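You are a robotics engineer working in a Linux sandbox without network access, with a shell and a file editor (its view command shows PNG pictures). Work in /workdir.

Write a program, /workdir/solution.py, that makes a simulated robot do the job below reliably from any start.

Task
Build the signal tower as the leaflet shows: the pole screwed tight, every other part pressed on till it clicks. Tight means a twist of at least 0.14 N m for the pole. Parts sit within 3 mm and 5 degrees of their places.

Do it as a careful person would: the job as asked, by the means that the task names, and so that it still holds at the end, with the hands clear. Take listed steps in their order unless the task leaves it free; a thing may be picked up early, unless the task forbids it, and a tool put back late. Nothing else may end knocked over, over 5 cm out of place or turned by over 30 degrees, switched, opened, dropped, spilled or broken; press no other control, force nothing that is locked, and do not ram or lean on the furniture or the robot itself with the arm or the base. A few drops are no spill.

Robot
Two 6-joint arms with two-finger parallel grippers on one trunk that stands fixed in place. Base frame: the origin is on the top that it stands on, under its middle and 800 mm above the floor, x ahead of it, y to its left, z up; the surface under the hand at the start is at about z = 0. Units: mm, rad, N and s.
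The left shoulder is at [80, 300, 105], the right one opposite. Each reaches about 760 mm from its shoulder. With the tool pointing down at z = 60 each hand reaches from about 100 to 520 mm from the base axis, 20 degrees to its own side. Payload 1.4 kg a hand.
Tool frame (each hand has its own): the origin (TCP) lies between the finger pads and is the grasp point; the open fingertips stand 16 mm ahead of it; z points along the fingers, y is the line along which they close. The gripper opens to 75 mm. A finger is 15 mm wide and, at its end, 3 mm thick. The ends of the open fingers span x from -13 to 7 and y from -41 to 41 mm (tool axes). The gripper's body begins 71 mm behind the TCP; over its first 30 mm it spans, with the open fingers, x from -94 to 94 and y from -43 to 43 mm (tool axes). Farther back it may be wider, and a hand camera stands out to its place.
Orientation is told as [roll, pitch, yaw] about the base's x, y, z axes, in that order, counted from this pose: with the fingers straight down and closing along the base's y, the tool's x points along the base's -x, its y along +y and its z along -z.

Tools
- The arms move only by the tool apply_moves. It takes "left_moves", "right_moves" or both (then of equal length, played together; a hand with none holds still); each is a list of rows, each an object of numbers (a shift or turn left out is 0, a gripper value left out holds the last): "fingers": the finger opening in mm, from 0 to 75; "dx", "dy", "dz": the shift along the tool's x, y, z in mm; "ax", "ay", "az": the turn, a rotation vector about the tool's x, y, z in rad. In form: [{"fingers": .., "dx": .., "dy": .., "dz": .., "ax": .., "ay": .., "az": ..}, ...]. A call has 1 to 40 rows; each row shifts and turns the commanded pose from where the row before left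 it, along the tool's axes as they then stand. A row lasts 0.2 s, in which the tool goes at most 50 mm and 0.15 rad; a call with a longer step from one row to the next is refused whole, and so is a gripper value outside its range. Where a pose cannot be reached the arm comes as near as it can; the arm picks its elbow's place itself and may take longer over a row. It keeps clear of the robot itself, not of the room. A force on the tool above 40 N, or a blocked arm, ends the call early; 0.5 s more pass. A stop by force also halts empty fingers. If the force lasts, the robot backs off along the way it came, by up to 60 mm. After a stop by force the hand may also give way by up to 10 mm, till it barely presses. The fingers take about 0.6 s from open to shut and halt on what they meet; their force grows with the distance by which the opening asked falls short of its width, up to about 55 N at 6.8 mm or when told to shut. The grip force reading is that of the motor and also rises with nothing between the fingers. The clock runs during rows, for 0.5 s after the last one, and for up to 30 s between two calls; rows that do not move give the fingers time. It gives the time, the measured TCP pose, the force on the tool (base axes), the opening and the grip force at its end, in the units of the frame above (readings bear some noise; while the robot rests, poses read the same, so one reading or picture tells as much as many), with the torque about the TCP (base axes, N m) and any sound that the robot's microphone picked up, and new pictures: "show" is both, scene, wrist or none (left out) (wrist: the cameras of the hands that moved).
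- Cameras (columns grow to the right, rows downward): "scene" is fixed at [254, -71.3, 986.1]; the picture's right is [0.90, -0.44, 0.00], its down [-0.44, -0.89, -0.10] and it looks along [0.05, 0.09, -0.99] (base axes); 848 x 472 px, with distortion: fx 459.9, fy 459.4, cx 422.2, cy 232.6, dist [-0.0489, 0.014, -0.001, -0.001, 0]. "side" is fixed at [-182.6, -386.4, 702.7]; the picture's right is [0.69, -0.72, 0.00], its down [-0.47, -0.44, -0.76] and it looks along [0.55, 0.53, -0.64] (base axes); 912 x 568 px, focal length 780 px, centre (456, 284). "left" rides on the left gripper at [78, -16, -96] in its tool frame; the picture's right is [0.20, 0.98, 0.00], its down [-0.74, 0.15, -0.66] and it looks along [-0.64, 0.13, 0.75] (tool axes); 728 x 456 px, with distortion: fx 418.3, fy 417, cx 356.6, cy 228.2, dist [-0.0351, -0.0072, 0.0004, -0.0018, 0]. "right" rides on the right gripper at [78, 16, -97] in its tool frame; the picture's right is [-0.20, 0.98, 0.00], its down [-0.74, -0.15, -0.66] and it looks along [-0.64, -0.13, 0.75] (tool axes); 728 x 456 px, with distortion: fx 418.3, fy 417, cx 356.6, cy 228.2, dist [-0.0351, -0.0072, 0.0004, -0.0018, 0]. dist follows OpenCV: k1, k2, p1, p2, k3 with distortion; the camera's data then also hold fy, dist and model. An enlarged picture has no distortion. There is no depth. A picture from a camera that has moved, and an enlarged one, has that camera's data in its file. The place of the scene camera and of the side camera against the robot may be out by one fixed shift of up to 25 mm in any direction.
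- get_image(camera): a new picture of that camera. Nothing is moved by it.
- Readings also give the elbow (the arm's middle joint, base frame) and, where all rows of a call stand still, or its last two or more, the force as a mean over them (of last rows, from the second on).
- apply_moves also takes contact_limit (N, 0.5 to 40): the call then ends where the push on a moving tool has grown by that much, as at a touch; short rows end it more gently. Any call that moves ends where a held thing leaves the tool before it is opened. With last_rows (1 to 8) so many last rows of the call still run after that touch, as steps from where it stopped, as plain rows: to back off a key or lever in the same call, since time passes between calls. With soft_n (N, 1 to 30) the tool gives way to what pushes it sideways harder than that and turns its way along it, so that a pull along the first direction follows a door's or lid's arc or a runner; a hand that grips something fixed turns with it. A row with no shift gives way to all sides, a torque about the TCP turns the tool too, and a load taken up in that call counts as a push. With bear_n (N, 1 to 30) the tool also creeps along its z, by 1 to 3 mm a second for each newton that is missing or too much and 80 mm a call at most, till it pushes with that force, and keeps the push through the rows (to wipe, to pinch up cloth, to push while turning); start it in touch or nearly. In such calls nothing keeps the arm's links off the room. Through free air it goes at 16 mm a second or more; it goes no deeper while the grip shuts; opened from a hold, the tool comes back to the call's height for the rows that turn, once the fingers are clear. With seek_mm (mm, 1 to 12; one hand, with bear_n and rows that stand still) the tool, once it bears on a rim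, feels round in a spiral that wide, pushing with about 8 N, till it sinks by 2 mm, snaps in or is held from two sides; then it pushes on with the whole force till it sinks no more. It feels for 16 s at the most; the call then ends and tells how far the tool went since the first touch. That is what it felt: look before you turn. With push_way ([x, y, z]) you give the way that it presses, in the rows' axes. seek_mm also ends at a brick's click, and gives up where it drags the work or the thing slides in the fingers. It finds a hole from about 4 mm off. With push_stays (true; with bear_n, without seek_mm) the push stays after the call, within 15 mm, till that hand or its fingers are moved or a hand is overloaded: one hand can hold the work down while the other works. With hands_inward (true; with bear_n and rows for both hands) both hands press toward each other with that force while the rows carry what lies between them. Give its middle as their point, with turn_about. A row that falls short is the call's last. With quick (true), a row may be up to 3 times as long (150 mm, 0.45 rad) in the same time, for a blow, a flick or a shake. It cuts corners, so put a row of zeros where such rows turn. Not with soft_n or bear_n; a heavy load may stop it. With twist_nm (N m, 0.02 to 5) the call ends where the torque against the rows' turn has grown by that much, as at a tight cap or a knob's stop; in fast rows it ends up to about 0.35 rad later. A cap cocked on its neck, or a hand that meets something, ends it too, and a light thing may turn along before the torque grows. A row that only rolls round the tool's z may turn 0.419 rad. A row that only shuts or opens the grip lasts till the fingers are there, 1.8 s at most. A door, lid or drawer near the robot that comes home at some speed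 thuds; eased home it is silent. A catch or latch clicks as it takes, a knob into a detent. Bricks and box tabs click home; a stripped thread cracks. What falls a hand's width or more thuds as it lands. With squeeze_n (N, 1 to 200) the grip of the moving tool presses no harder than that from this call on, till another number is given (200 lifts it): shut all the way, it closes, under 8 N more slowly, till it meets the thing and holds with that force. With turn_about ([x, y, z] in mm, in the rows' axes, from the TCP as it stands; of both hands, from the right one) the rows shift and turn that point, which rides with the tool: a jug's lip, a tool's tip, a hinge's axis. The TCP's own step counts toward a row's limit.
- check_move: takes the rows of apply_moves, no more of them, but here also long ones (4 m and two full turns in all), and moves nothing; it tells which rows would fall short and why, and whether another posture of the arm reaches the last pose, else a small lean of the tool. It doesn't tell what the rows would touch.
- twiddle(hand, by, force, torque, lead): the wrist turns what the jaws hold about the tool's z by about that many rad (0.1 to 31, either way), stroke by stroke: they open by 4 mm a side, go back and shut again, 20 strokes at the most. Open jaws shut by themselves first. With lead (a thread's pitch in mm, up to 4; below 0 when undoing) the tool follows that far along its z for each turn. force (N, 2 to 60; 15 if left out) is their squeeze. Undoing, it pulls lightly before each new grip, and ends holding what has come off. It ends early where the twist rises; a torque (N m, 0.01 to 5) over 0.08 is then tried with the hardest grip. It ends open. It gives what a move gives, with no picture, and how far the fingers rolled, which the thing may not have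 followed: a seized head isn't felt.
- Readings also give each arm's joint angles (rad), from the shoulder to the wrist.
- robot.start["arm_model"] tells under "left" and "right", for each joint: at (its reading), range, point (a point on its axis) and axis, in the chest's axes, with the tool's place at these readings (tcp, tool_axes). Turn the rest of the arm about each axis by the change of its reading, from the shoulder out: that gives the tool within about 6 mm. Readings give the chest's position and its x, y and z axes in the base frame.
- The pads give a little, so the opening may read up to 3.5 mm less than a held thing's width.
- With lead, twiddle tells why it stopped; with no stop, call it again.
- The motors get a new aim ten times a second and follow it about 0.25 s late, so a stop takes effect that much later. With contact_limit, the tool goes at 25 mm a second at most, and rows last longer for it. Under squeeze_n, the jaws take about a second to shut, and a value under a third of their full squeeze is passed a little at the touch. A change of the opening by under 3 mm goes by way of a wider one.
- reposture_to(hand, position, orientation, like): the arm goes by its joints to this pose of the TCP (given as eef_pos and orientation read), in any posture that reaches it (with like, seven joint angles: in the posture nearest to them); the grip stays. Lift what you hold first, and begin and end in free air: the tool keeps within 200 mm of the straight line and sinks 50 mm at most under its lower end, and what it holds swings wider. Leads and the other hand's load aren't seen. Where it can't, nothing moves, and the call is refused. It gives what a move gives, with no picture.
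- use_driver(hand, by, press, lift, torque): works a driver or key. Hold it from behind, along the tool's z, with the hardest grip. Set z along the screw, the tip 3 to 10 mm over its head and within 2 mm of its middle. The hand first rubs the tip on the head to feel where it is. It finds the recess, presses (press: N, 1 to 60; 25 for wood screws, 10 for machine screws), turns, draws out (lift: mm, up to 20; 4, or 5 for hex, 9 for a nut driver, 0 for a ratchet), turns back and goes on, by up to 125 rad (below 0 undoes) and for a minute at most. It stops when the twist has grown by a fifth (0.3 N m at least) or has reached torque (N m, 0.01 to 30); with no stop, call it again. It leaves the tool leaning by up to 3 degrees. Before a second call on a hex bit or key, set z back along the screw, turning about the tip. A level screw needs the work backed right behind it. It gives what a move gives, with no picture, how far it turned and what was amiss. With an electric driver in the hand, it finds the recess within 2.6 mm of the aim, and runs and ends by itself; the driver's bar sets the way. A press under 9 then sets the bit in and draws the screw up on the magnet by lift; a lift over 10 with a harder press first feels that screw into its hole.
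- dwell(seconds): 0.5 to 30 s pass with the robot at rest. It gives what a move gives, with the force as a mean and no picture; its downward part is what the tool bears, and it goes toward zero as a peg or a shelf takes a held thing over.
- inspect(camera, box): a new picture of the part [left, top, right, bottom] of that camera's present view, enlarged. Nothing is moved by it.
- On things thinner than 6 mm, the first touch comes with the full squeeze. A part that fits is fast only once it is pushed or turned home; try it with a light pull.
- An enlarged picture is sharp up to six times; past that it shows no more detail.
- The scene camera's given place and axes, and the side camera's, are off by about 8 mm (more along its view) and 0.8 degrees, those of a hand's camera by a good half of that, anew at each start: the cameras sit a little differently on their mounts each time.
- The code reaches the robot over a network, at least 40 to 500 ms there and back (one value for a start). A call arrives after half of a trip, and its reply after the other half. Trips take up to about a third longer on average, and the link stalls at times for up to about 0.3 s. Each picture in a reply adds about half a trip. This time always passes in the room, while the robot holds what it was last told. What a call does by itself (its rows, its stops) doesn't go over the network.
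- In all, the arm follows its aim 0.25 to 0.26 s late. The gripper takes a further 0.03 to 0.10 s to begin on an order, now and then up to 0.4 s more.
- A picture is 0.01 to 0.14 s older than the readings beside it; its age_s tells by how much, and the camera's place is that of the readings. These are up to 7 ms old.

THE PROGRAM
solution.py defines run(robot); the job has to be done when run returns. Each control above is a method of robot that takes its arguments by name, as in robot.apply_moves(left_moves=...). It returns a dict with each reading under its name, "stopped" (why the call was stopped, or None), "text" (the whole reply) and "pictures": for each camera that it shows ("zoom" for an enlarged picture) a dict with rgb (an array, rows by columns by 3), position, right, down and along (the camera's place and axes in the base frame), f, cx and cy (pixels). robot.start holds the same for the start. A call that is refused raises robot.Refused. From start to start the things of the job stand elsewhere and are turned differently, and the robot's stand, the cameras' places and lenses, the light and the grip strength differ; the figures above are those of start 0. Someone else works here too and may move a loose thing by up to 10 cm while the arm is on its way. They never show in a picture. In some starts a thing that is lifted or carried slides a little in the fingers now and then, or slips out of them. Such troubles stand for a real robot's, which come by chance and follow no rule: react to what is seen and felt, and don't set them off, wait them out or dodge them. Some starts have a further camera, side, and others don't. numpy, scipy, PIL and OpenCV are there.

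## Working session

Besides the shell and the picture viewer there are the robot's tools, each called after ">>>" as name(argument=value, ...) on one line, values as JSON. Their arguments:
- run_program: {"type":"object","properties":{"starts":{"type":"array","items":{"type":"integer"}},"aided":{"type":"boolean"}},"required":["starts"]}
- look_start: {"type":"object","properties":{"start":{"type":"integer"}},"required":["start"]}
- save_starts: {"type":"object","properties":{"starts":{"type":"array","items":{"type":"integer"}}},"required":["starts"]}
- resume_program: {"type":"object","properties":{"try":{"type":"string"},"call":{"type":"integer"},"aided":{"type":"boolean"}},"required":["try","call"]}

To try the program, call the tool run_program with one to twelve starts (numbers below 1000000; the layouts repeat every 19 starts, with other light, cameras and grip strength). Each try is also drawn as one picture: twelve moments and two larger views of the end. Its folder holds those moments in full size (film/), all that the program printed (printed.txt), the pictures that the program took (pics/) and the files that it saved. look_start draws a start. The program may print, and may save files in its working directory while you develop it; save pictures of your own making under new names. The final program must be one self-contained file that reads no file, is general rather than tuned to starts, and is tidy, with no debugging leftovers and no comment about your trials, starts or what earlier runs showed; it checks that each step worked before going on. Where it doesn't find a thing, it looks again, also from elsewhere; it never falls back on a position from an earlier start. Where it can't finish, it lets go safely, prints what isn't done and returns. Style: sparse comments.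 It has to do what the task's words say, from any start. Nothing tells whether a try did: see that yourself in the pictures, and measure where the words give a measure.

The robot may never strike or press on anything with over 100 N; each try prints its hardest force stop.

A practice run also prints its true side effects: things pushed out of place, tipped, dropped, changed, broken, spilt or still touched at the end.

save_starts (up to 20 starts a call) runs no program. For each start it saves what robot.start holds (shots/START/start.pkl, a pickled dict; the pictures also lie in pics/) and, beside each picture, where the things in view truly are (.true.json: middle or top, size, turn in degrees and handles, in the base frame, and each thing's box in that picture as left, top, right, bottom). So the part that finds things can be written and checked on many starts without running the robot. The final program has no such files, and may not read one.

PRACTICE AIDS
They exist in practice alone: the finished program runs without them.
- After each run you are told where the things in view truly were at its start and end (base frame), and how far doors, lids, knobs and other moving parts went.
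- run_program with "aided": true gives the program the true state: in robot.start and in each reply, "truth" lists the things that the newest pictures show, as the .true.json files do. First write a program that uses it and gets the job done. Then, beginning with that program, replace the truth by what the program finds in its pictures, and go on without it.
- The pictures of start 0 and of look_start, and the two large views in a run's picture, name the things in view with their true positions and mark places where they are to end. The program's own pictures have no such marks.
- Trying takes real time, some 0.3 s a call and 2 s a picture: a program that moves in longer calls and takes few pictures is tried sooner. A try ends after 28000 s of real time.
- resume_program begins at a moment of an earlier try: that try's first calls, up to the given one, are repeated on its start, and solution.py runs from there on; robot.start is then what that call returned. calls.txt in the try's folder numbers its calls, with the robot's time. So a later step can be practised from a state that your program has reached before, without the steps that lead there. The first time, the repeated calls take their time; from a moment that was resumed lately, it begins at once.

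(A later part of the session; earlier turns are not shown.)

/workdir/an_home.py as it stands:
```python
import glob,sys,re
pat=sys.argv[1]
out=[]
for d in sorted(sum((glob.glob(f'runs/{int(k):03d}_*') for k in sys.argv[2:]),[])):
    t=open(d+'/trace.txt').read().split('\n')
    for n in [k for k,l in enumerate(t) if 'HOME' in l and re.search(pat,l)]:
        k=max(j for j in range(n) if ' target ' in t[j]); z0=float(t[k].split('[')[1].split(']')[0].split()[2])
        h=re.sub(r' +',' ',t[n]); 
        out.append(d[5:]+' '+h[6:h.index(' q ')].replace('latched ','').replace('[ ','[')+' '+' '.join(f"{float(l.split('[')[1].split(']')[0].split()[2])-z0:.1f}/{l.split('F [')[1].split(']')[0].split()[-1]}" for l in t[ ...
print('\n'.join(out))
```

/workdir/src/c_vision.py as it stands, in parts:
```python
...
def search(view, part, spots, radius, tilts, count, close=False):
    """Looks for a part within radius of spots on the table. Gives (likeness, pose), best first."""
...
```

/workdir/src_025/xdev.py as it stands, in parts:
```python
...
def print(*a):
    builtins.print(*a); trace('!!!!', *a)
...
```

```bash
cd /workdir && cat tr.sh; grep -n -E '!!!!|plan |inspect |HOME|END' runs/027_start16/trace.txt | cut -c1-230
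```

```text
#!/bin/bash
# tr.sh RUN START [from-pattern] [n]
f=$(ls -d runs/$(printf %03d $1)_start$2)/trace.txt
if [ -n "$3" ]; then grep -m1 -n -- "$3" $f | cut -d: -f1 | { read n; sed -n "$((n-${5:-0})),$((n+${4:-40}))p" $f; }; else cat $f; fi | sed -E 's/ +/ /g; s/\[ /[/g; s/ \]/]/g' | cut -c1-${W:-190}
45:  inspect pole (array([145.8, 285.7,  20.2]), 90, array([9.2, 5.5, 0.8])) truth (array([139., 283.,  12.]), 90)
46:  plan pole 9.3s left slant 80.0 [-27.6   0.   14.9] q [-46. -19. 147.  67.  28.  46.] pick [4.2] mount [166.3] ('staging', array([415.5, 126.8,  12.3]), array([-0.5, -0.9,  0. ]))
57:!!!! putting on the pole: stopped in row 6 (left hand): the held thing left the tool; the commanded pose is now the measured one
73:  inspect pole (array([147.3, 291.9,  21.4]), 90, array([ 2. , -1.1,  2.9])) truth (array([139., 291.,  13.]), 90)
74:  plan pole 7.0s left slant 100.0 [-13.8   0.    8.7] q [-17. -10. 139.  65.  12.  17.] pick [9.2] mount [inf] ('staging', array([415.5, 126.8,  12.3]), array([-0.5, -0.9,  0. ]))
81:!!!! putting on the pole: a pose is out of reach
93:  inspect pole (array([146.3, 292.6,  21.6]), 90, array([-1. ,  1.9,  3.1])) truth (array([139., 291.,  13.]), 90)
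94:  plan pole 5.2s left slant 110.0 [-17.  -0.   6.] q [ 17.   6. 133.  71. -19. -31.] pick [11.3] mount [inf] ('staging', array([415.5, 126.8,  12.3]), array([-0.5, -0.9,  0. ]))
96:  plan pole 5.9s left slant 90.0 [-30.   -0.   11.5] q [-38. -14. 144.  67.  25.  39.] pick [5.6] mount [inf] ('staging', array([415.5, 126.8,  12.3]), array([-0.5, -0.9,  0. ]))
102:!!!! putting on the pole: a pose is out of reach
117:  inspect pole (array([146.4, 292.6,  20.1]), 90, array([0.1, 1.1, 1.6])) truth (array([139., 291.,  13.]), 90)
118:  plan pole 6.7s left slant 100.0 [-37.4   0.    3.4] q [ 34.   7. 139.  73. -27. -50.] pick [15.9] mount [inf] ('staging', array([415.5, 126.8,  12.3]), array([-0.5, -0.9,  0. ]))
120:  plan pole 5.4s left slant 80.0 [-37.4   0.   16.6] q [-57.  -3. 145.  72.  33.  60.] pick [18.2] mount [inf] ('staging', array([415.5, 126.8,  12.3]), array([-0.5, -0.9,  0. ]))
127:!!!! putting on the pole: the fingers met something
139:  inspect pole (array([146.1, 292.7,  21.5]), 90, array([-0.3,  1.3,  3.1])) truth (array([139., 291.,  13.]), 90)
140:  plan pole 5.6s left slant 110.0 [-17.  -0.   6.] q [ 17.   6. 133.  71. -19. -31.] pick [11.5] mount [inf] ('staging', array([415.5, 126.8,  12.3]), array([-0.5, -0.9,  0. ]))
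142:  plan pole 5.4s left slant 90.0 [-30.   -0.   11.5] q [-37. -14. 144.  68.  24.  39.] pick [5.5] mount [inf] ('staging', array([415.5, 126.8,  12.3]), array([-0.5, -0.9,  0. ]))
148:!!!! putting on the pole: a pose is out of reach
163:  inspect pole (array([146.7, 292.3,  21. ]), 90, array([0.6, 0.7, 2.5])) truth (array([139., 291.,  13.]), 90)
164:  plan pole 5.9s left slant 90.0 [-30.   -0.   11.5] q [-37. -13. 144.  67.  24.  38.] pick [5.6] mount [inf] ('staging', array([415.5, 126.8,  12.3]), array([-0.5, -0.9,  0. ]))
188:  inspect pole (array([399.5,  99.5,  12. ]), 90, array([-0.5, -0.5, -0.3])) truth (array([396.,  98.,  12.]), 90)
189:  plan pole 2.9s left slant -60.0 [24.2  0.  24. ] q [-48.  41.  83.  66.  29. -70.] pick [0.5] mount [1.4] None
214:  HOME pole left calls 6 latched False off [-0.3  0.9 -0.3] slant -59.8 q [-70. -23. 154.  -5.  30.  19.]
219:  #296 770s l make_way<inspect [ 61.3 622.5 232. ] lag [ -1   3   5 -14   0   0] F [0.4, 1.5, 0.1] Mz -0.01 op 39.8 0.1  
223:  inspect pole (array([229.8,  38.8,  62.2]), 1, array([-3.4,  1.9,  2.9])) truth (array([227.,  39.,  59.]), 0)
350:  inspect terminal unit (array([275.2, 298.7,  30.2]), 1, array([-10.2,  -1.8,   4.6])) truth (array([274., 297.,  31.]), 0)
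351:  plan terminal unit 1.8s left slant -10.0 [ 3.   0.  21.7] q [ -1.  -8. 132.  47.  -0.  -3.] pick [0.] mount [0.] None
373:  HOME terminal unit left calls 5 latched True off [0.3 0.5 0.6] slant -9.7 q [-57.  10.  99.  62.   1.   2.]
387:  inspect green lamp (array([389.9, 353.1,  15.6]), 1, array([ 0.3,  7.3, -6.1])) truth (array([391., 351.,  16.]), 0)
388:  plan green lamp 1.3s left slant -20.0 [ 8.2  0.  27.6] q [  8.   9. 117.  35.   5.  14.] pick [0.] mount [0.2] None
408:  HOME green lamp left calls 3 latched True off [ 0.5  0.5 -0.5] slant -22.4 q [-56.  -3. 106.  55.  -1.  -4.]
419:  inspect green lens (array([309.9, -94.3,  36.4]), 0, array([  2.7, -10.7,   6. ])) truth (array([307., -93.,  36.]), 0)
420:  plan green lens 1.1s right slant -20.0 [ 7.9  0.  26.6] q [ 42.   3. 120.  37.  -2.  -6.] pick [0.] mount [0.] None
440:  HOME green lens right calls 2 latched True off [-1.5 -1.   2. ] slant -19.8 q [65. 14. 85. 61.  0.  0.]
451:  inspect yellow lamp (array([423. , 293.6,  27.9]), 1, array([-7.4,  2.7,  6.3])) truth (array([423., 291.,  28.]), 0)
452:  plan yellow lamp 1.1s left slant -30.0 [10.5  0.  28.2] q [ -2.   5. 121.  24.   5.   7.] pick [0.] mount [0.1] None
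472:  HOME yellow lamp left calls 3 latched True off [-0.4 -1.1  0.4] slant -32.6 q [-56. -12. 106.  53.   1.   1.]
483:  #590 1272s r make_way<inspect [  81.5 -615.1  216.3] lag [  6  -7   5  -9 -14  -3] F [0.3, -0.4, 1.4] Mz 0.0 op 75.1 0.0  
487:  inspect yellow lens (array([ 148.1, -220.7,   31.1]), 89, array([ 7.7, -6.4,  0.2])) truth (array([ 146., -220.,   25.]), 90)
488:  plan yellow lens 0.9s right slant 70.0 [-25.3   0.   21.4] q [ 88. -22. 145.  68. -33. -49.] pick [5.7] mount [5.6] None
499:!!!! putting on the yellow lens: stopped in row 7 (right hand): the held thing left the tool; the commanded pose is now the measured one
509:  inspect yellow lens (array([ 128.1, -262.3,   32.6]), 178, array([ 5.2, -3.6,  1.7])) truth (array([ 120., -259.,   24.]), 180)
510:  plan yellow lens 3.5s left slant -140.0 [16.8  0.  -6.1] q [-68.  57.  56.  54. -40. 108.] pick [7.2] mount [inf] ('staging', array([360. ,   4. ,  24.5]), array([-0., -1.,  0.]))
511:  plan yellow lens 3.7s left slant -140.0 [16.8  0.  -6.1] q [-68.  57.  56.  54. -40. 108.] pick [7.2] mount [inf] ('staging', array([360. ,   4. ,  24.5]), array([-0., -1.,  0.]))
512:  plan yellow lens 2.9s left slant -140.0 [16.8  0.  -6.1] q [-68.  57.  56.  54. -40. 108.] pick [7.2] mount [inf] ('staging', array([360. ,   4. ,  24.5]), array([-0., -1.,  0.]))
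513:  plan yellow lens 2.9s left slant 120.0 [-17.9   0.    0. ] q [-78.  32. 104. -16. -19. -10.] pick [32.4] mount [inf] ('staging', array([388. ,  79.2,  24.5]), array([0.5, 0.9, 0. ]))
514:  plan yellow lens 3.0s left slant 130.0 [-17.6   0.   -9.8] q [-73.  56.  50.  51. -48. -62.] pick [32.4] mount [inf] ('staging', array([388. ,  79.2,  24.5]), array([0.5, 0.9, 0. ]))
515:  plan yellow lens 3.1s left slant 120.0 [-19.9   0.   -6.5] q [-75.  36.  96.  -8. -34. -21.] pick [34.8] mount [inf] ('staging', array([388. ,  79.2,  24.5]), array([0.5, 0.9, 0. ]))
516:  plan yellow lens 3.2s left slant -140.0 [16.8  0.  -6.1] q [-68.  57.  56.  54. -40. 108.] pick [7.2] mount [inf] ('staging', array([360. ,   4. ,  24.5]), array([-0., -1.,  0.]))
517:  plan yellow lens 3.3s left slant 130.0 [-17.6   0.   -9.8] q [-73.  56.  50.  51. -48. -62.] pick [32.4] mount [inf] ('staging', array([388. ,  79.2,  24.5]), array([0.5, 0.9, 0. ]))
518:  plan yellow lens 3.3s left slant 130.0 [-24.2  -0.   -7.1] q [-76.  38.  87.  10. -29. -26.] pick [32.6] mount [inf] ('staging', array([339.2, -32. ,  24.5]), array([0.9, 0.5, 0. ]))
519:  plan yellow lens 3.2s left slant 120.0 [-17.9   0.    0. ] q [-78.  32. 104. -16. -19. -10.] pick [32.4] mount [inf] ('staging', array([388. ,  79.2,  24.5]), array([0.5, 0.9, 0. ]))
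520:!!!! putting on the yellow lens: it can't be turned the right way round
529:  inspect yellow lens (array([ 127.7, -260.2,   32.6]), 179, array([-0.5,  2.1,  1.7])) truth (array([ 120., -259.,   24.]), 180)
530:  plan yellow lens 3.3s left slant 130.0 [-22.2   0.  -13.6] q [-75.  42.  78.  19. -36. -35.] pick [31.1] mount [inf] ('staging', array([388. ,  79.2,  24.5]), array([0.5, 0.9, 0. ]))
531:  plan yellow lens 2.7s left slant 130.0 [-17.6   0.   -9.8] q [-73.  51.  60.  41. -45. -53.] pick [32.7] mount [inf] ('staging', array([388. ,  79.2,  24.5]), array([0.5, 0.9, 0. ]))
532:  plan yellow lens 2.7s left slant 130.0 [-22.2   0.  -13.6] q [-75.  42.  78.  19. -36. -35.] pick [31.1] mount [inf] ('staging', array([388. ,  79.2,  24.5]), array([0.5, 0.9, 0. ]))
533:  plan yellow lens 2.8s left slant 130.0 [-17.6   0.   -9.8] q [-73.  51.  60.  41. -45. -53.] pick [32.7] mount [inf] ('staging', array([388. ,  79.2,  24.5]), array([0.5, 0.9, 0. ]))
534:  plan yellow lens 2.8s left slant 130.0 [-22.2   0.  -13.6] q [-75.  42.  78.  19. -36. -35.] pick [31.1] mount [inf] ('staging', array([388. ,  79.2,  24.5]), array([0.5, 0.9, 0. ]))
535:  plan yellow lens 3.0s left slant 110.0 [-19.6   0.    3.6] q [-74.  34. 110. -31. -32. -12.] pick [47.3] mount [inf] ('staging', array([412. , 120.8,  24.5]), array([-0.5, -0.9,  0. ]))
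536:  plan yellow lens 2.9s right slant -140.0 [ 18.6   0.  -17.2] q [ 21.  13. 135.  73.   5.  -7.] pick [66.] mount [inf] ('staging', array([388. ,  79.2,  24.5]), array([0.5, 0.9, 0. ]))
543:!!!! putting on the yellow lens: a pose is out of reach
552:  inspect yellow lens (array([ 127. , -261.8,   32.5]), 178, array([-0.7, -1.6,  1.6])) truth (array([ 120., -259.,   24.]), 180)
553:  plan yellow lens 3.8s left slant 120.0 [-17.9   0.    0. ] q [-76.  34. 100. -11. -29. -18.] pick [31.5] mount [inf] ('staging', array([388. ,  79.2,  24.5]), array([0.5, 0.9, 0. ]))
554:  plan yellow lens 3.9s left slant 130.0 [-22.2   0.  -13.6] q [-75.  42.  78.  19. -36. -37.] pick [30.6] mount [inf] ('staging', array([388. ,  79.2,  24.5]), array([0.5, 0.9, 0. ]))
555:  plan yellow lens 3.9s right slant -140.0 [ 18.6   0.  -17.2] q [ 20.  11. 136.  73.   4.  -9.] pick [61.4] mount [inf] ('staging', array([388. ,  79.2,  24.5]), array([0.5, 0.9, 0. ]))
557:  plan yellow lens 3.7s left slant 110.0 [-29.3  -0.    1.6] q [-79.  33. 116. -41. -15.  -5.] pick [63.8] mount [inf] ('staging', array([412. , 120.8,  24.5]), array([-0.5, -0.9,  0. ]))
558:  plan yellow lens 3.8s left slant 120.0 [-17.9   0.    0. ] q [-76.  34. 100. -11. -29. -18.] pick [31.5] mount [inf] ('staging', array([388. ,  79.2,  24.5]), array([0.5, 0.9, 0. ]))
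559:  plan yellow lens 2.8s left slant 130.0 [-22.2   0.  -13.6] q [-75.  42.  78.  19. -36. -37.] pick [30.6] mount [inf] ('staging', array([388. ,  79.2,  24.5]), array([0.5, 0.9, 0. ]))
560:  plan yellow lens 2.9s right slant -140.0 [ 18.6   0.  -17.2] q [ 20.  11. 136.  73.   4.  -9.] pick [61.4] mount [inf] ('staging', array([388. ,  79.2,  24.5]), array([0.5, 0.9, 0. ]))
561:  plan yellow lens 3.2s left slant 110.0 [-29.3  -0.    1.6] q [-79.  33. 116. -41. -15.  -5.] pick [63.8] mount [inf] ('staging', array([412. , 120.8,  24.5]), array([-0.5, -0.9,  0. ]))
562:  plan yellow lens 3.3s left slant 120.0 [-17.9   0.    0. ] q [-76.  34. 100. -11. -29. -18.] pick [31.5] mount [inf] ('staging', array([388. ,  79.2,  24.5]), array([0.5, 0.9, 0. ]))
563:  plan yellow lens 3.7s left slant 130.0 [-22.2   0.  -13.6] q [-75.  42.  78.  19. -36. -37.] pick [30.6] mount [inf] ('staging', array([388. ,  79.2,  24.5]), array([0.5, 0.9, 0. ]))
564:!!!! putting on the yellow lens: it can't be turned the right way round
570:  inspect yellow lens (array([ 126.7, -262.9,   32.2]), 179, array([-0.2, -1.1,  1.3])) truth (array([ 120., -259.,   24.]), 180)
571:  plan yellow lens 2.9s left slant -140.0 [12.8  0.  -6.1] q [-68.  63.  43.  65. -39. 103.] pick [33.7] mount [inf] ('staging', array([360. ,   4. ,  24.5]), array([-0., -1.,  0.]))
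572:  plan yellow lens 3.3s left slant -140.0 [12.8  0.  -6.1] q [-68.  63.  43.  65. -39. 103.] pick [33.7] mount [inf] ('staging', array([360. ,   4. ,  24.5]), array([-0., -1.,  0.]))
573:  plan yellow lens 3.0s left slant -140.0 [12.8  0.  -6.1] q [-68.  63.  43.  65. -39. 103.] pick [33.7] mount [inf] ('staging', array([360. ,   4. ,  24.5]), array([-0., -1.,  0.]))
574:  plan yellow lens 2.8s left slant 130.0 [-17.6   0.   -9.8] q [-74.  48.  66.  34. -41. -47.] pick [32.1] mount [inf] ('staging', array([388. ,  79.2,  24.5]), array([0.5, 0.9, 0. ]))
575:  plan yellow lens 4.2s right slant -140.0 [ 18.6   0.  -17.2] q [ 34.  12. 135.  73.   0.  -3.] pick [66.6] mount [inf] ('staging', array([388. ,  79.2,  24.5]), array([0.5, 0.9, 0. ]))
577:  plan yellow lens 3.5s left slant -140.0 [12.8  0.  -6.1] q [-68.  63.  43.  65. -39. 103.] pick [33.7] mount [inf] ('staging', array([360. ,   4. ,  24.5]), array([-0., -1.,  0.]))
578:  plan yellow lens 3.5s left slant 100.0 [-20.7   0.    7.5] q [-75.  37. 117. -54. -28.  -5.] pick [80.7] mount [inf] ('staging', array([412. , 120.8,  24.5]), array([-0.5, -0.9,  0. ]))
579:  plan yellow lens 2.9s left slant 120.0 [-17.9   0.    0. ] q [-77.  33. 102. -13. -22. -14.] pick [31.] mount [inf] ('staging', array([388. ,  79.2,  24.5]), array([0.5, 0.9, 0. ]))
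580:  plan yellow lens 3.8s left slant 130.0 [-17.6   0.   -9.8] q [-74.  48.  66.  34. -41. -47.] pick [32.1] mount [inf] ('staging', array([388. ,  79.2,  24.5]), array([0.5, 0.9, 0. ]))
581:  plan yellow lens 3.1s right slant -140.0 [ 18.6   0.  -17.2] q [ 34.  12. 135.  73.   0.  -3.] pick [66.6] mount [inf] ('staging', array([388. ,  79.2,  24.5]), array([0.5, 0.9, 0. ]))
582:!!!! putting on the yellow lens: it can't be turned the right way round
588:  inspect yellow lens (array([ 126.5, -262.4,   31.7]), 178, array([-0.3,  0.6,  0.9])) truth (array([ 120., -259.,   24.]), 180)
589:  plan yellow lens 3.0s left slant 130.0 [-17.6   0.   -9.8] q [-74.  49.  64.  36. -43. -51.] pick [33.] mount [inf] ('staging', array([388. ,  79.2,  24.5]), array([0.5, 0.9, 0. ]))
590:  plan yellow lens 2.9s left slant 110.0 [-19.6   0.    3.6] q [-75.  34. 111. -34. -29. -12.] pick [49.8] mount [inf] ('staging', array([412. , 120.8,  24.5]), array([-0.5, -0.9,  0. ]))
591:!!!! putting on the yellow lens: no hand can get at it
600:  inspect yellow lens (array([ 125.6, -263.3,   31.9]), 178, array([-0.8, -0.9,  1. ])) truth (array([ 120., -259.,   24.]), 180)
601:  plan yellow lens 2.9s left slant 130.0 [-15.6   0.   -3.3] q [-73.  57.  47.  54. -47. -63.] pick [29.6] mount [inf] ('staging', array([372. ,   0.8,  24.5]), array([-0.5, -0.9,  0. ]))
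602:  plan yellow lens 3.1s left slant 130.0 [-15.6   0.   -3.3] q [-73.  57.  47.  54. -47. -63.] pick [29.6] mount [inf] ('staging', array([372. ,   0.8,  24.5]), array([-0.5, -0.9,  0. ]))
603:  plan yellow lens 3.0s left slant 130.0 [-15.6   0.   -3.3] q [-73.  57.  47.  54. -47. -63.] pick [29.6] mount [inf] ('staging', array([372. ,   0.8,  24.5]), array([-0.5, -0.9,  0. ]))
604:  plan yellow lens 3.0s left slant 120.0 [-19.9   0.   -6.5] q [-75.  37.  95.  -7. -34. -22.] pick [35.7] mount [inf] ('staging', array([388. ,  79.2,  24.5]), array([0.5, 0.9, 0. ]))
605:  plan yellow lens 3.1s left slant 130.0 [-15.6   0.   -3.3] q [-73.  57.  47.  54. -47. -63.] pick [29.6] mount [inf] ('staging', array([372. ,   0.8,  24.5]), array([-0.5, -0.9,  0. ]))
606:  plan yellow lens 3.7s left slant -130.0 [15.6  0.  -3.3] q [-67.  57.  60.  47. -49. 109.] pick [53.1] mount [inf] ('staging', array([348. ,   0.8,  24.5]), array([ 0.5, -0.9,  0. ]))
607:!!!! putting on the yellow lens: no hand can get at it
616:  inspect yellow lens (array([ 126.8, -261.3,   33.8]), 177, array([1.1, 2. , 2.9])) truth (array([ 120., -259.,   24.]), 180)
617:!!!! putting on the yellow lens: no hand can get at it
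626:  inspect yellow lens (array([ 127. , -262.4,   31.7]), 178, array([ 0.2, -1.1,  0.9])) truth (array([ 120., -259.,   24.]), 180)
627:!!!! putting on the yellow lens: no hand can get at it
636:  inspect yellow lens (array([ 128. , -263.4,   31.8]), 179, array([ 1.1, -1. ,  1. ])) truth (array([ 120., -259.,   24.]), 180)
637:  plan yellow lens 2.7s left slant -140.0 [16.8  0.  -6.1] q [-68.  59.  51.  58. -39. 106.] pick [7.7] mount [inf] ('staging', array([380. ,   4. ,  24.5]), array([-0., -1.,  0.]))
638:  plan yellow lens 2.8s left slant 130.0 [-17.6   0.   -9.8] q [-73.  58.  45.  56. -47. -64.] pick [30.9] mount [inf] ('staging', array([388. ,  79.2,  24.5]), array([0.5, 0.9, 0. ]))
639:  plan yellow lens 2.9s left slant -140.0 [16.8  0.  -6.1] q [-68.  59.  51.  58. -39. 106.] pick [7.7] mount [inf] ('staging', array([380. ,   4. ,  24.5]), array([-0., -1.,  0.]))
640:!!!! putting on the yellow lens: no hand can get at it
644:!!!! Not done: putting on the yellow lens, putting on the red lamp, putting on the red lens, putting on the top cover
645:END calls 799 cpu 815 real 4220
```

```bash
cd /workdir && ls runs/027_start16; python an_home.py 'lens|terminal|cover|pole' 27 | tail -70
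```

```text
calls.txt
film
film.png
marks.pkl
pics
printed.txt
solution.py
trace.txt
views.pkl
027_start1 pole left calls 3 False off [0. 0.3 0.3] slant -19.9 6.7/0.3 0.6/4.9 0.3/5.1
027_start1 terminal unit right calls 2 True off [-0.5 0.3 0.9] slant -9.9 13.5/-0.3 0.9/2.3
027_start1 green lens left calls 3 True off [-0.1 1. -0.3] slant -20.7 7.0/0.0 1.4/2.1 -0.3/3.9
027_start1 yellow lens left calls 3 True off [-0.9 -0.5 0.4] slant -30.7 8.7/0.8 2.2/1.6 0.4/5.3
027_start1 red lens right calls 3 True off [0.3 -0.3 0.1] slant -40.6 8.5/1.0 2.3/1.8 0.1/4.0
027_start1 top cover left calls 6 True off [3.7 0.9 0.5] slant -41.4 8.8/1.9 5.5/3.0 4.3/5.4 3.5/10.0 5.7/-1.7 0.5/-2.1
027_start10 pole left calls 3 False off [0.3 0.4 -1.4] slant 50.4 6.0/1.2 0.3/0.9 -1.4/4.6
027_start10 terminal unit left calls 2 True off [-1.5 -0.7 1.5] slant -20.1 14.1/1.4 1.5/1.8
027_start10 green lens right calls 3 True off [-0.8 -0.1 -0.5] slant -29.9 6.0/0.3 1.6/2.2 -0.5/4.4
027_start10 yellow lens left calls 2 True off [-0.4 -0. 1.2] slant -29.3 6.6/-0.1 1.3/3.7
027_start10 red lens left calls 3 True off [-1.1 -0.2 -0.2] slant -37.1 7.0/1.5 2.4/1.4 -0.2/4.0
027_start10 top cover left calls 3 True off [2. 0.7 -0.9] slant -40.2 9.0/0.9 5.6/2.9 -1.0/2.1
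027_start16 pole left calls 6 False off [-0.3 0.9 -0.3] slant -59.8 6.1/1.4 5.6/3.0 4.7/7.0 7.8/-1.5 0.2/6.0 -0.3/5.2
027_start16 terminal unit left calls 5 True off [0.3 0.5 0.6] slant -9.7 16.0/0.3 11.9/9.2 11.6/12.7 12.9/-1.2 0.6/3.5
027_start16 green lens right calls 2 True off [-1.5 -1. 2. ] slant -19.8 5.8/-0.3 2.0/1.6
027_start2 pole left calls 3 False off [0.5 1.2 0.5] slant -10.5 5.6/-0.8 1.5/2.7 0.5/5.0
027_start2 terminal unit left calls 3 True off [-1.2 1. 0.6] slant -20.6 16.7/0.4 2.8/4.5 0.7/4.7
027_start2 green lens left calls 2 True off [-0.9 -0.3 1.1] slant -30.5 6.3/0.5 1.1/2.3
027_start2 yellow lens left calls 3 True off [-1.1 -0.9 0.9] slant -30.1 5.5/1.1 3.0/2.4 0.9/6.2
027_start2 red lens left calls 3 True off [-0.9 -0.7 0.2] slant -41.5 5.7/0.7 2.3/1.9 0.2/4.7
027_start2 top cover left calls 3 True off [2.1 -0.7 -0.4] slant -39.4 7.1/1.4 2.5/2.2 -0.3/2.9
027_start4 pole left calls 3 False off [-0.4 1.3 -0.7] slant 51.0 7.5/0.6 1.6/0.1 -0.7/4.7
027_start4 terminal unit left calls 4 True off [0.4 1.6 -0.2] slant -9.6 13.2/0.0 1.3/3.8 0.9/4.4 -0.3/9.0
027_start4 green lens left calls 3 True off [-0.1 -0. -0.5] slant -20.2 6.5/0.2 1.4/1.7 -0.5/4.0
027_start4 yellow lens left calls 3 True off [-0.6 -0.4 0.3] slant -29.8 7.7/0.1 2.0/1.7 0.3/5.6
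027_start4 red lens left calls 3 True off [-1. -0.4 0.3] slant -40.6 7.4/0.8 2.3/1.3 0.3/5.8
027_start4 top cover left calls 7 True off [3.8 -0.3 -0.3] slant -39.0 8.3/1.3 5.5/2.2 4.4/5.7 3.6/9.4 7.2/-0.6 1.9/1.2 -0.3/3.4
027_start5 pole left calls 6 False off [-0.4 -0.2 0.4] slant -20.0 7.4/0.0 5.9/8.0 5.6/10.2 6.7/-1.7 0.7/4.3 0.4/8.0
027_start5 terminal unit left calls 2 True off [1.3 0.3 -0.2] slant -10.2 13.3/0.6 -0.2/4.0
027_start5 green lens right calls 3 True off [0.3 -0. -1.5] slant -80.4 5.5/0.4 4.3/1.1 -1.5/3.2
027_start5 yellow lens right calls 3 True off [-0.2 0.4 0.6] slant -30.0 6.8/-0.8 2.6/1.8 0.6/5.5
027_start5 red lens right calls 3 True off [-1.3 -1.1 -0.1] slant -41.5 7.8/-0.1 3.1/1.0 -0.1/4.5
027_start5 top cover left calls 8 True off [3.8 0.9 -0.5] slant -40.5 9.7/1.9 4.8/2.6 3.9/5.6 3.3/10.4 0.4/12.3 5.7/-0.8 5.2/2.3 -0.4/3.9
027_start6 pole left calls 3 False off [-1.7 -0.7 0.5] slant -19.4 9.8/-0.8 6.1/9.1 0.5/7.0
027_start6 terminal unit left calls 2 True off [-0.3 0.7 1.3] slant -10.2 15.1/0.6 1.3/3.0
027_start6 green lens right calls 3 True off [-0.7 0.8 -0.2] slant -20.3 5.8/0.3 1.4/3.0 -0.2/5.8
027_start6 yellow lens left calls 2 True off [-0.3 0.6 1.3] slant -30.1 7.1/0.7 1.3/2.6
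027_start6 red lens right calls 3 True off [-0.3 -0.1 0. ] slant -29.9 9.2/1.0 2.2/2.4 0.0/6.3
027_start6 top cover right calls 7 True off [2.9 0.4 0.4] slant -40.2 8.9/1.1 5.1/2.3 3.9/5.9 3.1/6.7 -0.8/11.9 0.9/-3.6 0.3/1.2
027_start8 pole left calls 3 False off [-0.9 -1.3 0.8] slant -19.6 9.3/0.4 6.4/8.5 0.8/6.0
027_start8 terminal unit left calls 3 True off [-0.2 0.7 -0.1] slant -9.6 14.2/0.5 0.9/3.8 -0.2/4.3
027_start8 green lens right calls 3 True off [-1.3 -1.1 -0.2] slant -19.8 5.1/0.4 1.5/1.9 -0.2/3.2
027_start8 yellow lens right calls 3 True off [-0.2 0.5 0.1] slant -29.8 6.2/-0.8 2.1/2.3 0.0/3.2
027_start8 red lens left calls 3 True off [-3.5 -1.3 -0.2] slant -40.8 8.2/2.4 1.8/3.0 -0.2/4.8
027_start8 top cover left calls 8 True off [2.7 -0. -0.9] slant -39.8 8.8/0.7 5.2/3.4 3.7/5.5 3.0/8.8 1.2/12.8 5.4/-1.8 1.4/2.1 -0.9/3.4
027_start9 pole left calls 3 False off [0.2 -2.1 -0.9] slant 50.4 6.5/-0.2 1.7/0.1 -0.9/3.7
027_start9 terminal unit left calls 3 True off [-0.5 1. 0.4] slant -20.2 14.5/-0.1 1.3/3.9 0.4/2.3
027_start9 green lens right calls 2 True off [-0.9 -0.8 1.7] slant -19.9 7.0/1.1 1.7/2.3
027_start9 yellow lens right calls 3 True off [0.5 1.6 -0.3] slant -90.8 6.2/0.4 1.4/1.3 -0.2/4.4
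027_start9 red lens right calls 3 True off [-0.4 0.2 0.6] slant -40.8 7.5/0.4 2.4/2.2 0.6/5.6
027_start9 top cover right calls 3 True off [1.5 0.2 0.5] slant -41.0 7.0/1.9 3.8/0.2 0.5/3.3
```

```bash
cd /workdir && cat an_home.py; python an_home.py 'cover' 22 25 | tail -30; python an_home.py 'lamp' 27 | tail -30; grep -n "SIGHT_BIAS\|COVER" src_025/g_build.py
```

```text
import glob,sys,re
pat=sys.argv[1]
out=[]
for d in sorted(sum((glob.glob(f'runs/{int(k):03d}_*') for k in sys.argv[2:]),[])):
    t=open(d+'/trace.txt').read().split('\n')
    for n in [k for k,l in enumerate(t) if 'HOME' in l and re.search(pat,l)]:
        k=max(j for j in range(n) if ' target ' in t[j]); z0=float(t[k].split('[')[1].split(']')[0].split()[2])
        h=re.sub(r' +',' ',t[n]); 
        out.append(d[5:]+' '+h[6:h.index(' q ')].replace('latched ','').replace('[ ','[')+' '+' '.join(f"{float(l.split('[')[1].split(']')[0].split()[2])-z0:.1f}/{l.split('F [')[1].split(']')[0].split()[-1]}" for l in t[k+1:n][:14] if 'F [' in l))
print('\n'.join(out))
025_start11 top cover right calls 3 True off [1.1 -0. -2.1] slant -40.1 8.2/1.6 3.8/0.8 -2.1/3.5
025_start12 top cover left calls 5 True off [-0.6 0.3 -4.1] slant -38.4 7.0/0.7 3.9/2.3 2.8/5.1 0.9/7.2 -4.1/11.2
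025_start13 top cover left calls 6 True off [-1.4 -0.6 -6.1] slant -39.7 6.7/0.7 4.1/2.7 2.8/4.8 1.6/8.0 0.2/10.6 -6.1/16.4
025_start15 top cover left calls 3 True off [0.2 0. -1.1] slant -40.5 7.1/1.0 4.1/1.6 -1.1/2.3
025_start17 top cover left calls 5 True off [-1.4 -2.6 -4.5] slant -40.1 8.5/0.8 3.6/2.7 2.2/5.2 0.7/7.5 -4.5/10.6
025_start18 top cover left calls 7 True off [-2. -1.5 -10.3] slant -40.8 8.7/1.2 3.4/2.3 2.3/5.1 1.6/8.1 -0.4/10.6 -3.8/15.4 -10.2/19.4
027_start1 green lamp left calls 3 True off [0.8 1.2 -0.3] slant -22.3 11.3/0.1 1.1/2.0 -0.3/3.8
027_start1 yellow lamp left calls 6 True off [3. 0.6 1.3] slant -90.1 11.8/1.1 8.7/3.3 7.3/4.2 12.4/-2.6 2.9/2.0 1.3/4.5
027_start1 red lamp left calls 3 True off [1. 0. 0.5] slant -90.6 11.0/0.8 2.4/1.3 0.5/5.2
027_start10 green lamp left calls 3 True off [-1.2 -0.9 -0.6] slant -79.8 9.2/-0.1 2.1/2.7 -0.6/7.0
027_start10 yellow lamp left calls 3 True off [-0.1 0.2 -0.2] slant -31.7 11.1/0.7 2.3/2.1 -0.1/2.5
027_start10 red lamp left calls 3 True off [0.6 0.4 -0.2] slant -50.7 12.6/1.0 2.8/2.6 -0.2/3.3
027_start16 green lamp left calls 3 True off [0.5 0.5 -0.5] slant -22.4 10.4/1.0 1.2/1.2 -0.5/4.4
027_start16 yellow lamp left calls 3 True off [-0.4 -1.1 0.4] slant -32.6 12.7/-0.3 1.8/2.3 0.5/4.7
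027_start2 green lamp left calls 2 True off [1. 0.4 1.1] slant -21.3 9.2/1.3 1.1/1.3
027_start2 yellow lamp left calls 2 True off [0.6 -0.2 1.3] slant -31.7 11.2/-0.2 1.3/1.8
027_start2 red lamp right calls 3 True off [1.1 1.1 -0.6] slant -50.1 9.1/-0.2 2.4/1.3 -0.6/4.6
027_start4 green lamp left calls 2 True off [0.5 -0.3 0.1] slant -22.4 10.7/-0.6 0.1/2.0
027_start4 yellow lamp left calls 3 True off [-0.6 0.7 0.3] slant -32.7 12.3/0.0 2.4/2.2 0.3/5.2
027_start4 red lamp left calls 3 True off [-0.3 -0.2 0.4] slant -33.0 12.2/0.5 2.5/1.7 0.4/5.0
027_start5 green lamp left calls 2 True off [0.5 0.3 -0.1] slant -22.1 11.2/0.7 -0.1/0.3
027_start5 yellow lamp left calls 9 True off [-2.3 -0.5 0.6] slant -71.5 13.3/1.3 7.4/6.0 6.2/7.8 9.7/-1.2 9.0/5.4 7.4/7.4 12.5/-1.1 2.6/1.7 0.6/4.9
027_start5 red lamp left calls 2 True off [-0.8 -0.1 1.3] slant -42.8 12.8/0.5 1.3/3.6
027_start6 green lamp left calls 3 True off [-0. -0.9 -4.4] slant 61.3 11.0/-0.6 -1.0/-0.1 -4.4/2.9
027_start6 yellow lamp right calls 3 True off [0.2 0.8 0.3] slant -29.8 12.7/1.2 2.4/1.9 0.3/4.2
027_start6 red lamp right calls 3 True off [-0.7 0.3 0.6] slant -32.1 11.6/0.0 2.5/1.6 0.6/5.0
027_start8 green lamp left calls 3 True off [-0.3 0.2 -0.4] slant -19.5 10.7/1.1 1.4/1.1 -0.4/3.1
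027_start8 yellow lamp left calls 2 True off [-0.3 0.2 1. ] slant -33.1 11.7/1.1 1.0/-0.8
027_start8 red lamp left calls 3 True off [-0.6 -0.5 0.1] slant -33.3 12.9/1.7 2.2/2.4 0.2/3.8
027_start9 green lamp left calls 3 True off [1.3 0.4 0.6] slant -79.7 10.4/1.1 1.8/1.4 0.6/4.7
027_start9 yellow lamp left calls 3 True off [0.4 1.7 -1.2] slant -80.4 10.5/0.6 1.9/1.0 -1.2/5.2
027_start9 red lamp right calls 3 True off [-1.3 1.3 1. ] slant -32.2 12.1/1.3 2.4/4.2 1.0/7.3
```

```bash
cd /workdir && W=210 ./tr.sh 27 16 'plan pole 9.3s' 40 2; echo ......; W=210 ./tr.sh 27 16 'plan yellow lens 0.9s' 22 2
```

```text
 view 31 refind pole 1.2s [9.3 5.6 -0.3] turned 2.0 edges 0.75 like 0.75
 inspect pole (array([145.8, 285.7, 20.2]), 90, array([9.2, 5.5, 0.8])) truth (array([139., 283., 12.]), 90)
 plan pole 9.3s left slant 80.0 [-27.6 0. 14.9] q [-46. -19. 147. 67. 28. 46.] pick [4.2] mount [166.3] ('staging', array([415.5, 126.8, 12.3]), array([-0.5, -0.9, 0.]))
 #91 192s r make_way<can_grasp [81.7 -617.8 216.] lag [5 -14 7 -2 -14 -7] F [0.2, 0.4, 0.8] Mz 0.0 op 74.8 0.0 
 #94 198s l approach<fetch [138.8 250.2 74.5] lag [-5 -9 6 13 8 8] F [-0.1, 0.6, 0.0] Mz -0.01 op 40.2 0.1 
 view 32 refind pole 0.6s [-5.7 -3.2 -4.1] turned 1.1 edges 0.75 like 0.75
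 #97 202s l pick<fetch [135.3 267.5 45.5] lag [4 -2 4 -10 7 -11] F [-0.7, -0.6, 0.7] Mz -0.01 op 40.2 0.2 
 #98 203s l pick<fetch [140.7 278.2 26.8] lag [1 4 22 -22 11 -1] F [-2.3, -3.3, 8.8] Mz 0.0 op 40.0 0.1 
 #99 204s l pick<fetch [140.6 277.7 26.8] lag [-3 -5 19 -21 11 9] F [0.2, -1.4, 2.9] Mz 0.01 op 40.0 0.2 
 #100 206s l pick<fetch [140.7 278.1 26.6] lag [0 16 17 -20 10 8] F [-1.6, -2.2, 9.4] Mz -0.03 op 40.0 0.0 
 #101 207s l pick<fetch [140.8 277.9 26.1] lag [-1 12 17 -16 11 9] F [-0.8, -1.7, 5.8] Mz 0.02 op 23.5 53.8 
 #102 209s l pick<fetch [140.8 278. 26.] lag [-1 13 17 -16 11 10] F [-0.3, -1.4, 5.8] Mz 0.03 op 23.5 54.1 
 #103 211s l pick<fetch [141.3 277.6 54.8] lag [0 0 0 0 0 0] F [0.5, -0.1, 0.6] Mz 0.02 op 0.1 41.2 stopped in row 6 (left hand): the held thing left the tool; the commanded pose is now the measured one ['stopp
!!!! putting on the pole: stopped in row 6 (left hand): the held thing left the tool; the commanded pose is now the measured one
 #104 212s l recover<persist [141.3 277.6 54.8] lag [0 0 0 0 0 0] F [0.1, 0.2, 0.0] Mz 0.02 op 0.1 41.1 
 #105 214s l recover<persist [141.2 277.7 54.8] lag [0 1 0 0 0 0] F [-1.1, 0.5, -0.1] Mz 0.0 op 15.2 0.0 
 #107 215s l back_off<recover [136.3 264.5 76.5] lag [-2 4 -18 16 -9 4] F [0.8, 0.4, 0.3] Mz -0.03 op 15.2 0.0 
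 #108 220s l make_way<survey [65.5 618.2 226.9] lag [18 20 -26 -5 -15 -11] F [0.2, -0.3, -1.5] Mz 0.02 op 15.2 0.0 
 survey view 33 15s foot [229.4 38.5 0.] leaflet [470. 82. 0.] gain (1.005-0.032j)
 terminal unit 0.66 [284 303] 1 | green lamp 0.76 [401 351] 1 | green lens 0.78 [312 -95] 1 | yellow lamp 0.89 [436 295] 1 | yellow lens 0.71 [145 -221] 91 | red lamp 0.86 [364 228] 1 | red lens 0.69 [455 -28] 
 #117 249s r inspect<locate [152.9 141.6 103.6] lag [-9 23 7 -13 8 9] F [-0.7, -0.5, 1.1] Mz -0.03 op 74.8 0.2 
 view 34 search pole 4.4s [(0.61, 90), (0.61, 90), (0.6, 90), (0.5, 79), (0.49, 87)]
 view 34 refind pole 1.3s [2. -0.4 2.9] turned 1.4 edges 0.64 like 0.64
 #120 261s r inspect<locate [229.3 193.9 129.] lag [-7 8 -11 13 1 6] F [-0.6, -2.5, -1.3] Mz -0.05 op 74.8 0.1 
 view 35 search pole 2.9s [(0.58, 90), (0.56, 89), (0.53, 87), (0.41, 97), (0.38, 70)]
 view 35 refind pole 1.0s [-0.9 -1.6 -0.8] turned 0.8 edges 0.58 like 0.58
 #123 276s r inspect<locate [165.6 232.6 113.8] lag [-5 1 9 -9 9 -4] F [1.4, 1.4, 0.1] Mz -0.02 op 74.8 0.1 
 view 36 search pole 3.7s [(0.74, 90), (0.74, 90), (0.73, 88), (0.56, 90), (0.55, 92)]
 view 36 refind pole 0.7s [0.7 2.2 -1.4] turned 0.7 edges 0.74 like 0.74
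 inspect pole (array([147.3, 291.9, 21.4]), 90, array([2. , -1.1, 2.9])) truth (array([139., 291., 13.]), 90)
 plan pole 7.0s left slant 100.0 [-13.8 0. 8.7] q [-17. -10. 139. 65. 12. 17.] pick [9.2] mount [inf] ('staging', array([415.5, 126.8, 12.3]), array([-0.5, -0.9, 0.]))
 #126 305s r make_way<can_grasp [83.4 -619.7 221.7] lag [-2 -10 19 2 -9 4] F [0.5, 0.1, 1.0] Mz -0.01 op 74.8 0.0 
 #129 311s l approach<fetch [177.5 272.5 85.8] lag [-3 -2 11 -1 4 2] F [0.5, 0.9, 0.4] Mz 0.01 op 39.8 0.1 
 view 37 refind pole 1.1s [-9.2 -0.7 -4.9] turned 1.1 edges 0.67 like 0.44
 view 37 refind pole 2.8s [-9.1 -0.1 -6.9] turned 2.4 edges 0.71 like 0.48
 #132 318s l pick<fetch [161.2 283.5 49.2] lag [-7 9 10 -13 -2 3] F [-1.0, -0.4, 0.0] Mz 0.04 op 39.8 0.0 
 #133 319s l pick<fetch [158.1 288.2 33.5] lag [0 0 0 0 0 0] F [-0.1, -1.9, 0.7] Mz -0.05 op 39.8 0.1 ["left hand out of reach, approached as far as the arm can: row 5 (row 5: the arm would meet the robot's bod
!!!! putting on the pole: a pose is out of reach
 #134 321s l recover<persist [157.9 288.4 33.3] lag [-1 -1 -1 0 0 -1] F [-0.8, -0.5, 0.8] Mz -0.02 op 54.9 0.0 
 #136 323s l back_off<recover [167.3 275. 84.2] lag [0 1 -25 11 -12 3] F [0.6, -0.3, -1.0] Mz -0.03 op 54.9 0.1 
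 #137 328s l make_way<survey [60.9 624.7 227.5] lag [-3 -4 -7 0 1 4] F [0.1, -1.0, -1.0] Mz 0.01 op 54.9 0.1 
 survey view 38 3s foot [229.4 38.5 0.] leaflet [470. 82. 0.] gain (1.001-0.036j)
 terminal unit 0.66 [286 300] 1 | green lamp 0.76 [402 348] 1 | green lens 0.78 [312 -97] 1 | yellow lamp 0.89 [437 292] 1 | yellow lens 0.71 [145 -221] 91 | red lamp 0.86 [365 226] 1 | red lens 0.69 [455 -30] 
......
 view 97 refind yellow lens 1.3s [9.1 -3.4 6.9] turned 4.3 edges 0.74 like 0.74
 inspect yellow lens (array([148.1, -220.7, 31.1]), 89, array([7.7, -6.4, 0.2])) truth (array([146., -220., 25.]), 90)
 plan yellow lens 0.9s right slant 70.0 [-25.3 0. 21.4] q [88. -22. 145. 68. -33. -49.] pick [5.7] mount [5.6] None
 #595 1303s l make_way<can_grasp [64.5 624.5 230.4] lag [5 -3 2 -6 4 -5] F [0.4, -0.8, -0.9] Mz -0.02 op 75.3 0.0 
 #598 1311s r approach<fetch [106.1 -206.5 86.5] lag [-8 -16 14 -1 -11 14] F [0.3, 0.2, 0.6] Mz -0.01 op 64.0 0.1 
 view 98 refind yellow lens 0.8s [0.7 1.2 -3.6] turned 1.5 edges 0.82 like 0.82
 #601 1314s r pick<fetch [126. -215.4 55.6] lag [-2 -11 7 -1 -7 7] F [0.1, 0.6, 0.4] Mz -0.05 op 64.0 0.1 
 #602 1316s r pick<fetch [138.2 -217.8 37.3] lag [-1 6 14 -8 -18 14] F [-3.4, 2.7, 1.5] Mz -0.25 op 64.0 0.0 
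 #603 1317s r pick<fetch [138.1 -218.5 36.8] lag [10 14 13 3 -19 15] F [-1.2, 1.6, 1.7] Mz -0.25 op 64.0 0.0 
 #604 1318s r pick<fetch [137.5 -218.7 35.8] lag [5 11 11 0 -19 14] F [-2.4, 3.1, 2.7] Mz -0.27 op 64.0 0.2 
 #605 1320s r pick<fetch [137.5 -218.4 35.5] lag [4 10 11 2 -20 13] F [-2.6, 2.5, 4.3] Mz -0.39 op 49.1 54.3 
 #606 1321s r pick<fetch [137.5 -218.4 35.5] lag [4 10 11 2 -20 13] F [-3.3, 2.9, 4.8] Mz -0.37 op 49.1 53.6 
 #607 1324s r pick<fetch [140.4 -218.3 67.4] lag [0 0 0 0 0 0] F [0.4, 0.5, -0.2] Mz -0.01 op 0.0 41.4 stopped in row 7 (right hand): the held thing left the tool; the commanded pose is now the measured one ['s
!!!! putting on the yellow lens: stopped in row 7 (right hand): the held thing left the tool; the commanded pose is now the measured one
 #608 1326s r recover<persist [140.4 -218.4 67.4] lag [-1 -2 0 -1 1 3] F [-0.1, 1.4, -0.4] Mz -0.04 op 0.0 41.0 
 #609 1327s r recover<persist [140.4 -218.3 67.4] lag [-1 -2 0 -1 1 3] F [0.5, 0.0, -1.1] Mz 0.03 op 15.1 0.1 
 #611 1329s r back_off<recover [126.4 -215.7 89.4] lag [7 11 -17 8 12 -7] F [0.9, -1.0, -0.8] Mz -0.01 op 15.1 0.0 
 #612 1335s r make_way<survey [79.3 -614.1 219.1] lag [8 2 5 -9 -6 -6] F [-0.7, -1.1, 0.8] Mz 0.02 op 15.1 0.1 
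 survey view 99 6s foot [221.7 39.9 0.] leaflet [470. 82. 0.] gain (0.991-0.023j)
 red lamp 0.86 [360 224] 1 | red lens 0.69 [452 -28] 90 | top cover 0.97 [215 221] 14 | foot 0.73 [229 34] 0 | yellow lens 0.62 [123 -259] 2
 #621 1354s l inspect<locate [170.5 -180. 86.2] lag [7 -15 22 -16 -12 -8] F [1.5, -2.5, 0.9] Mz 0.01 op 75.3 0.0 
 view 100 search yellow lens 5.4s [(0.77, 178), (0.77, 178), (0.52, 6), (0.52, 6), (0.42, 18)]
 view 100 refind yellow lens 5.8s [4.9 -3.8 5.7] turned 3.5 edges 0.53 like 0.48
 inspect yellow lens (array([128.1, -262.3, 32.6]), 178, array([5.2, -3.6, 1.7])) truth (array([120., -259., 24.]), 180)
 plan yellow lens 3.5s left slant -140.0 [16.8 0. -6.1] q [-68. 57. 56. 54. -40. 108.] pick [7.2] mount [inf] ('staging', array([360. , 4. , 24.5]), array([-0., -1., 0.]))
```

```bash
cd /workdir && grep -c "left the tool" runs/*/trace.txt | grep -v ':0'; grep -H "!!!!.*\(left the tool\|slipped\)" runs/*/trace.txt | cut -c1-150; echo; grep -H -E "hold \[" runs/02[257]*/trace.txt | sed -E 's/ +/ /g; s/\[ /[/g' | python -c "
import sys,re,numpy as np
for l in sys.stdin:
    v=np.array(l.split('[')[1].split(']')[0].split(),float); a,b=map(float,re.search(r'slant (\S+) -> (\S+)',l).groups())
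    if np.linalg.norm(v)>4 or abs(a-b)>6: print(l.strip()[5:130])
"
```

```text
runs/025_start16/trace.txt:2
runs/027_start16/trace.txt:4
runs/025_start16/trace.txt:!!!! putting on the red lens: stopped in row 28 (right hand): the held thing left the tool; the commanded pose is now the m
runs/027_start16/trace.txt:!!!! putting on the pole: stopped in row 6 (left hand): the held thing left the tool; the commanded pose is now the measure
runs/027_start16/trace.txt:!!!! putting on the yellow lens: stopped in row 7 (right hand): the held thing left the tool; the commanded pose is now the

025_start18/trace.txt: view 88 hold [1.8 -0.3 -4.4] slant -30.1 -> -28.2 y -0.1 edges 0.78
027_start4/trace.txt: view 87 hold [-2.8 -2.4 1.7] slant -40.3 -> -40.2 y -0.3 edges 0.67
027_start6/trace.txt: view 49 hold [-2.9 -0.1 3.1] slant 60.1 -> 61.5 y -0.0 edges 0.88
```

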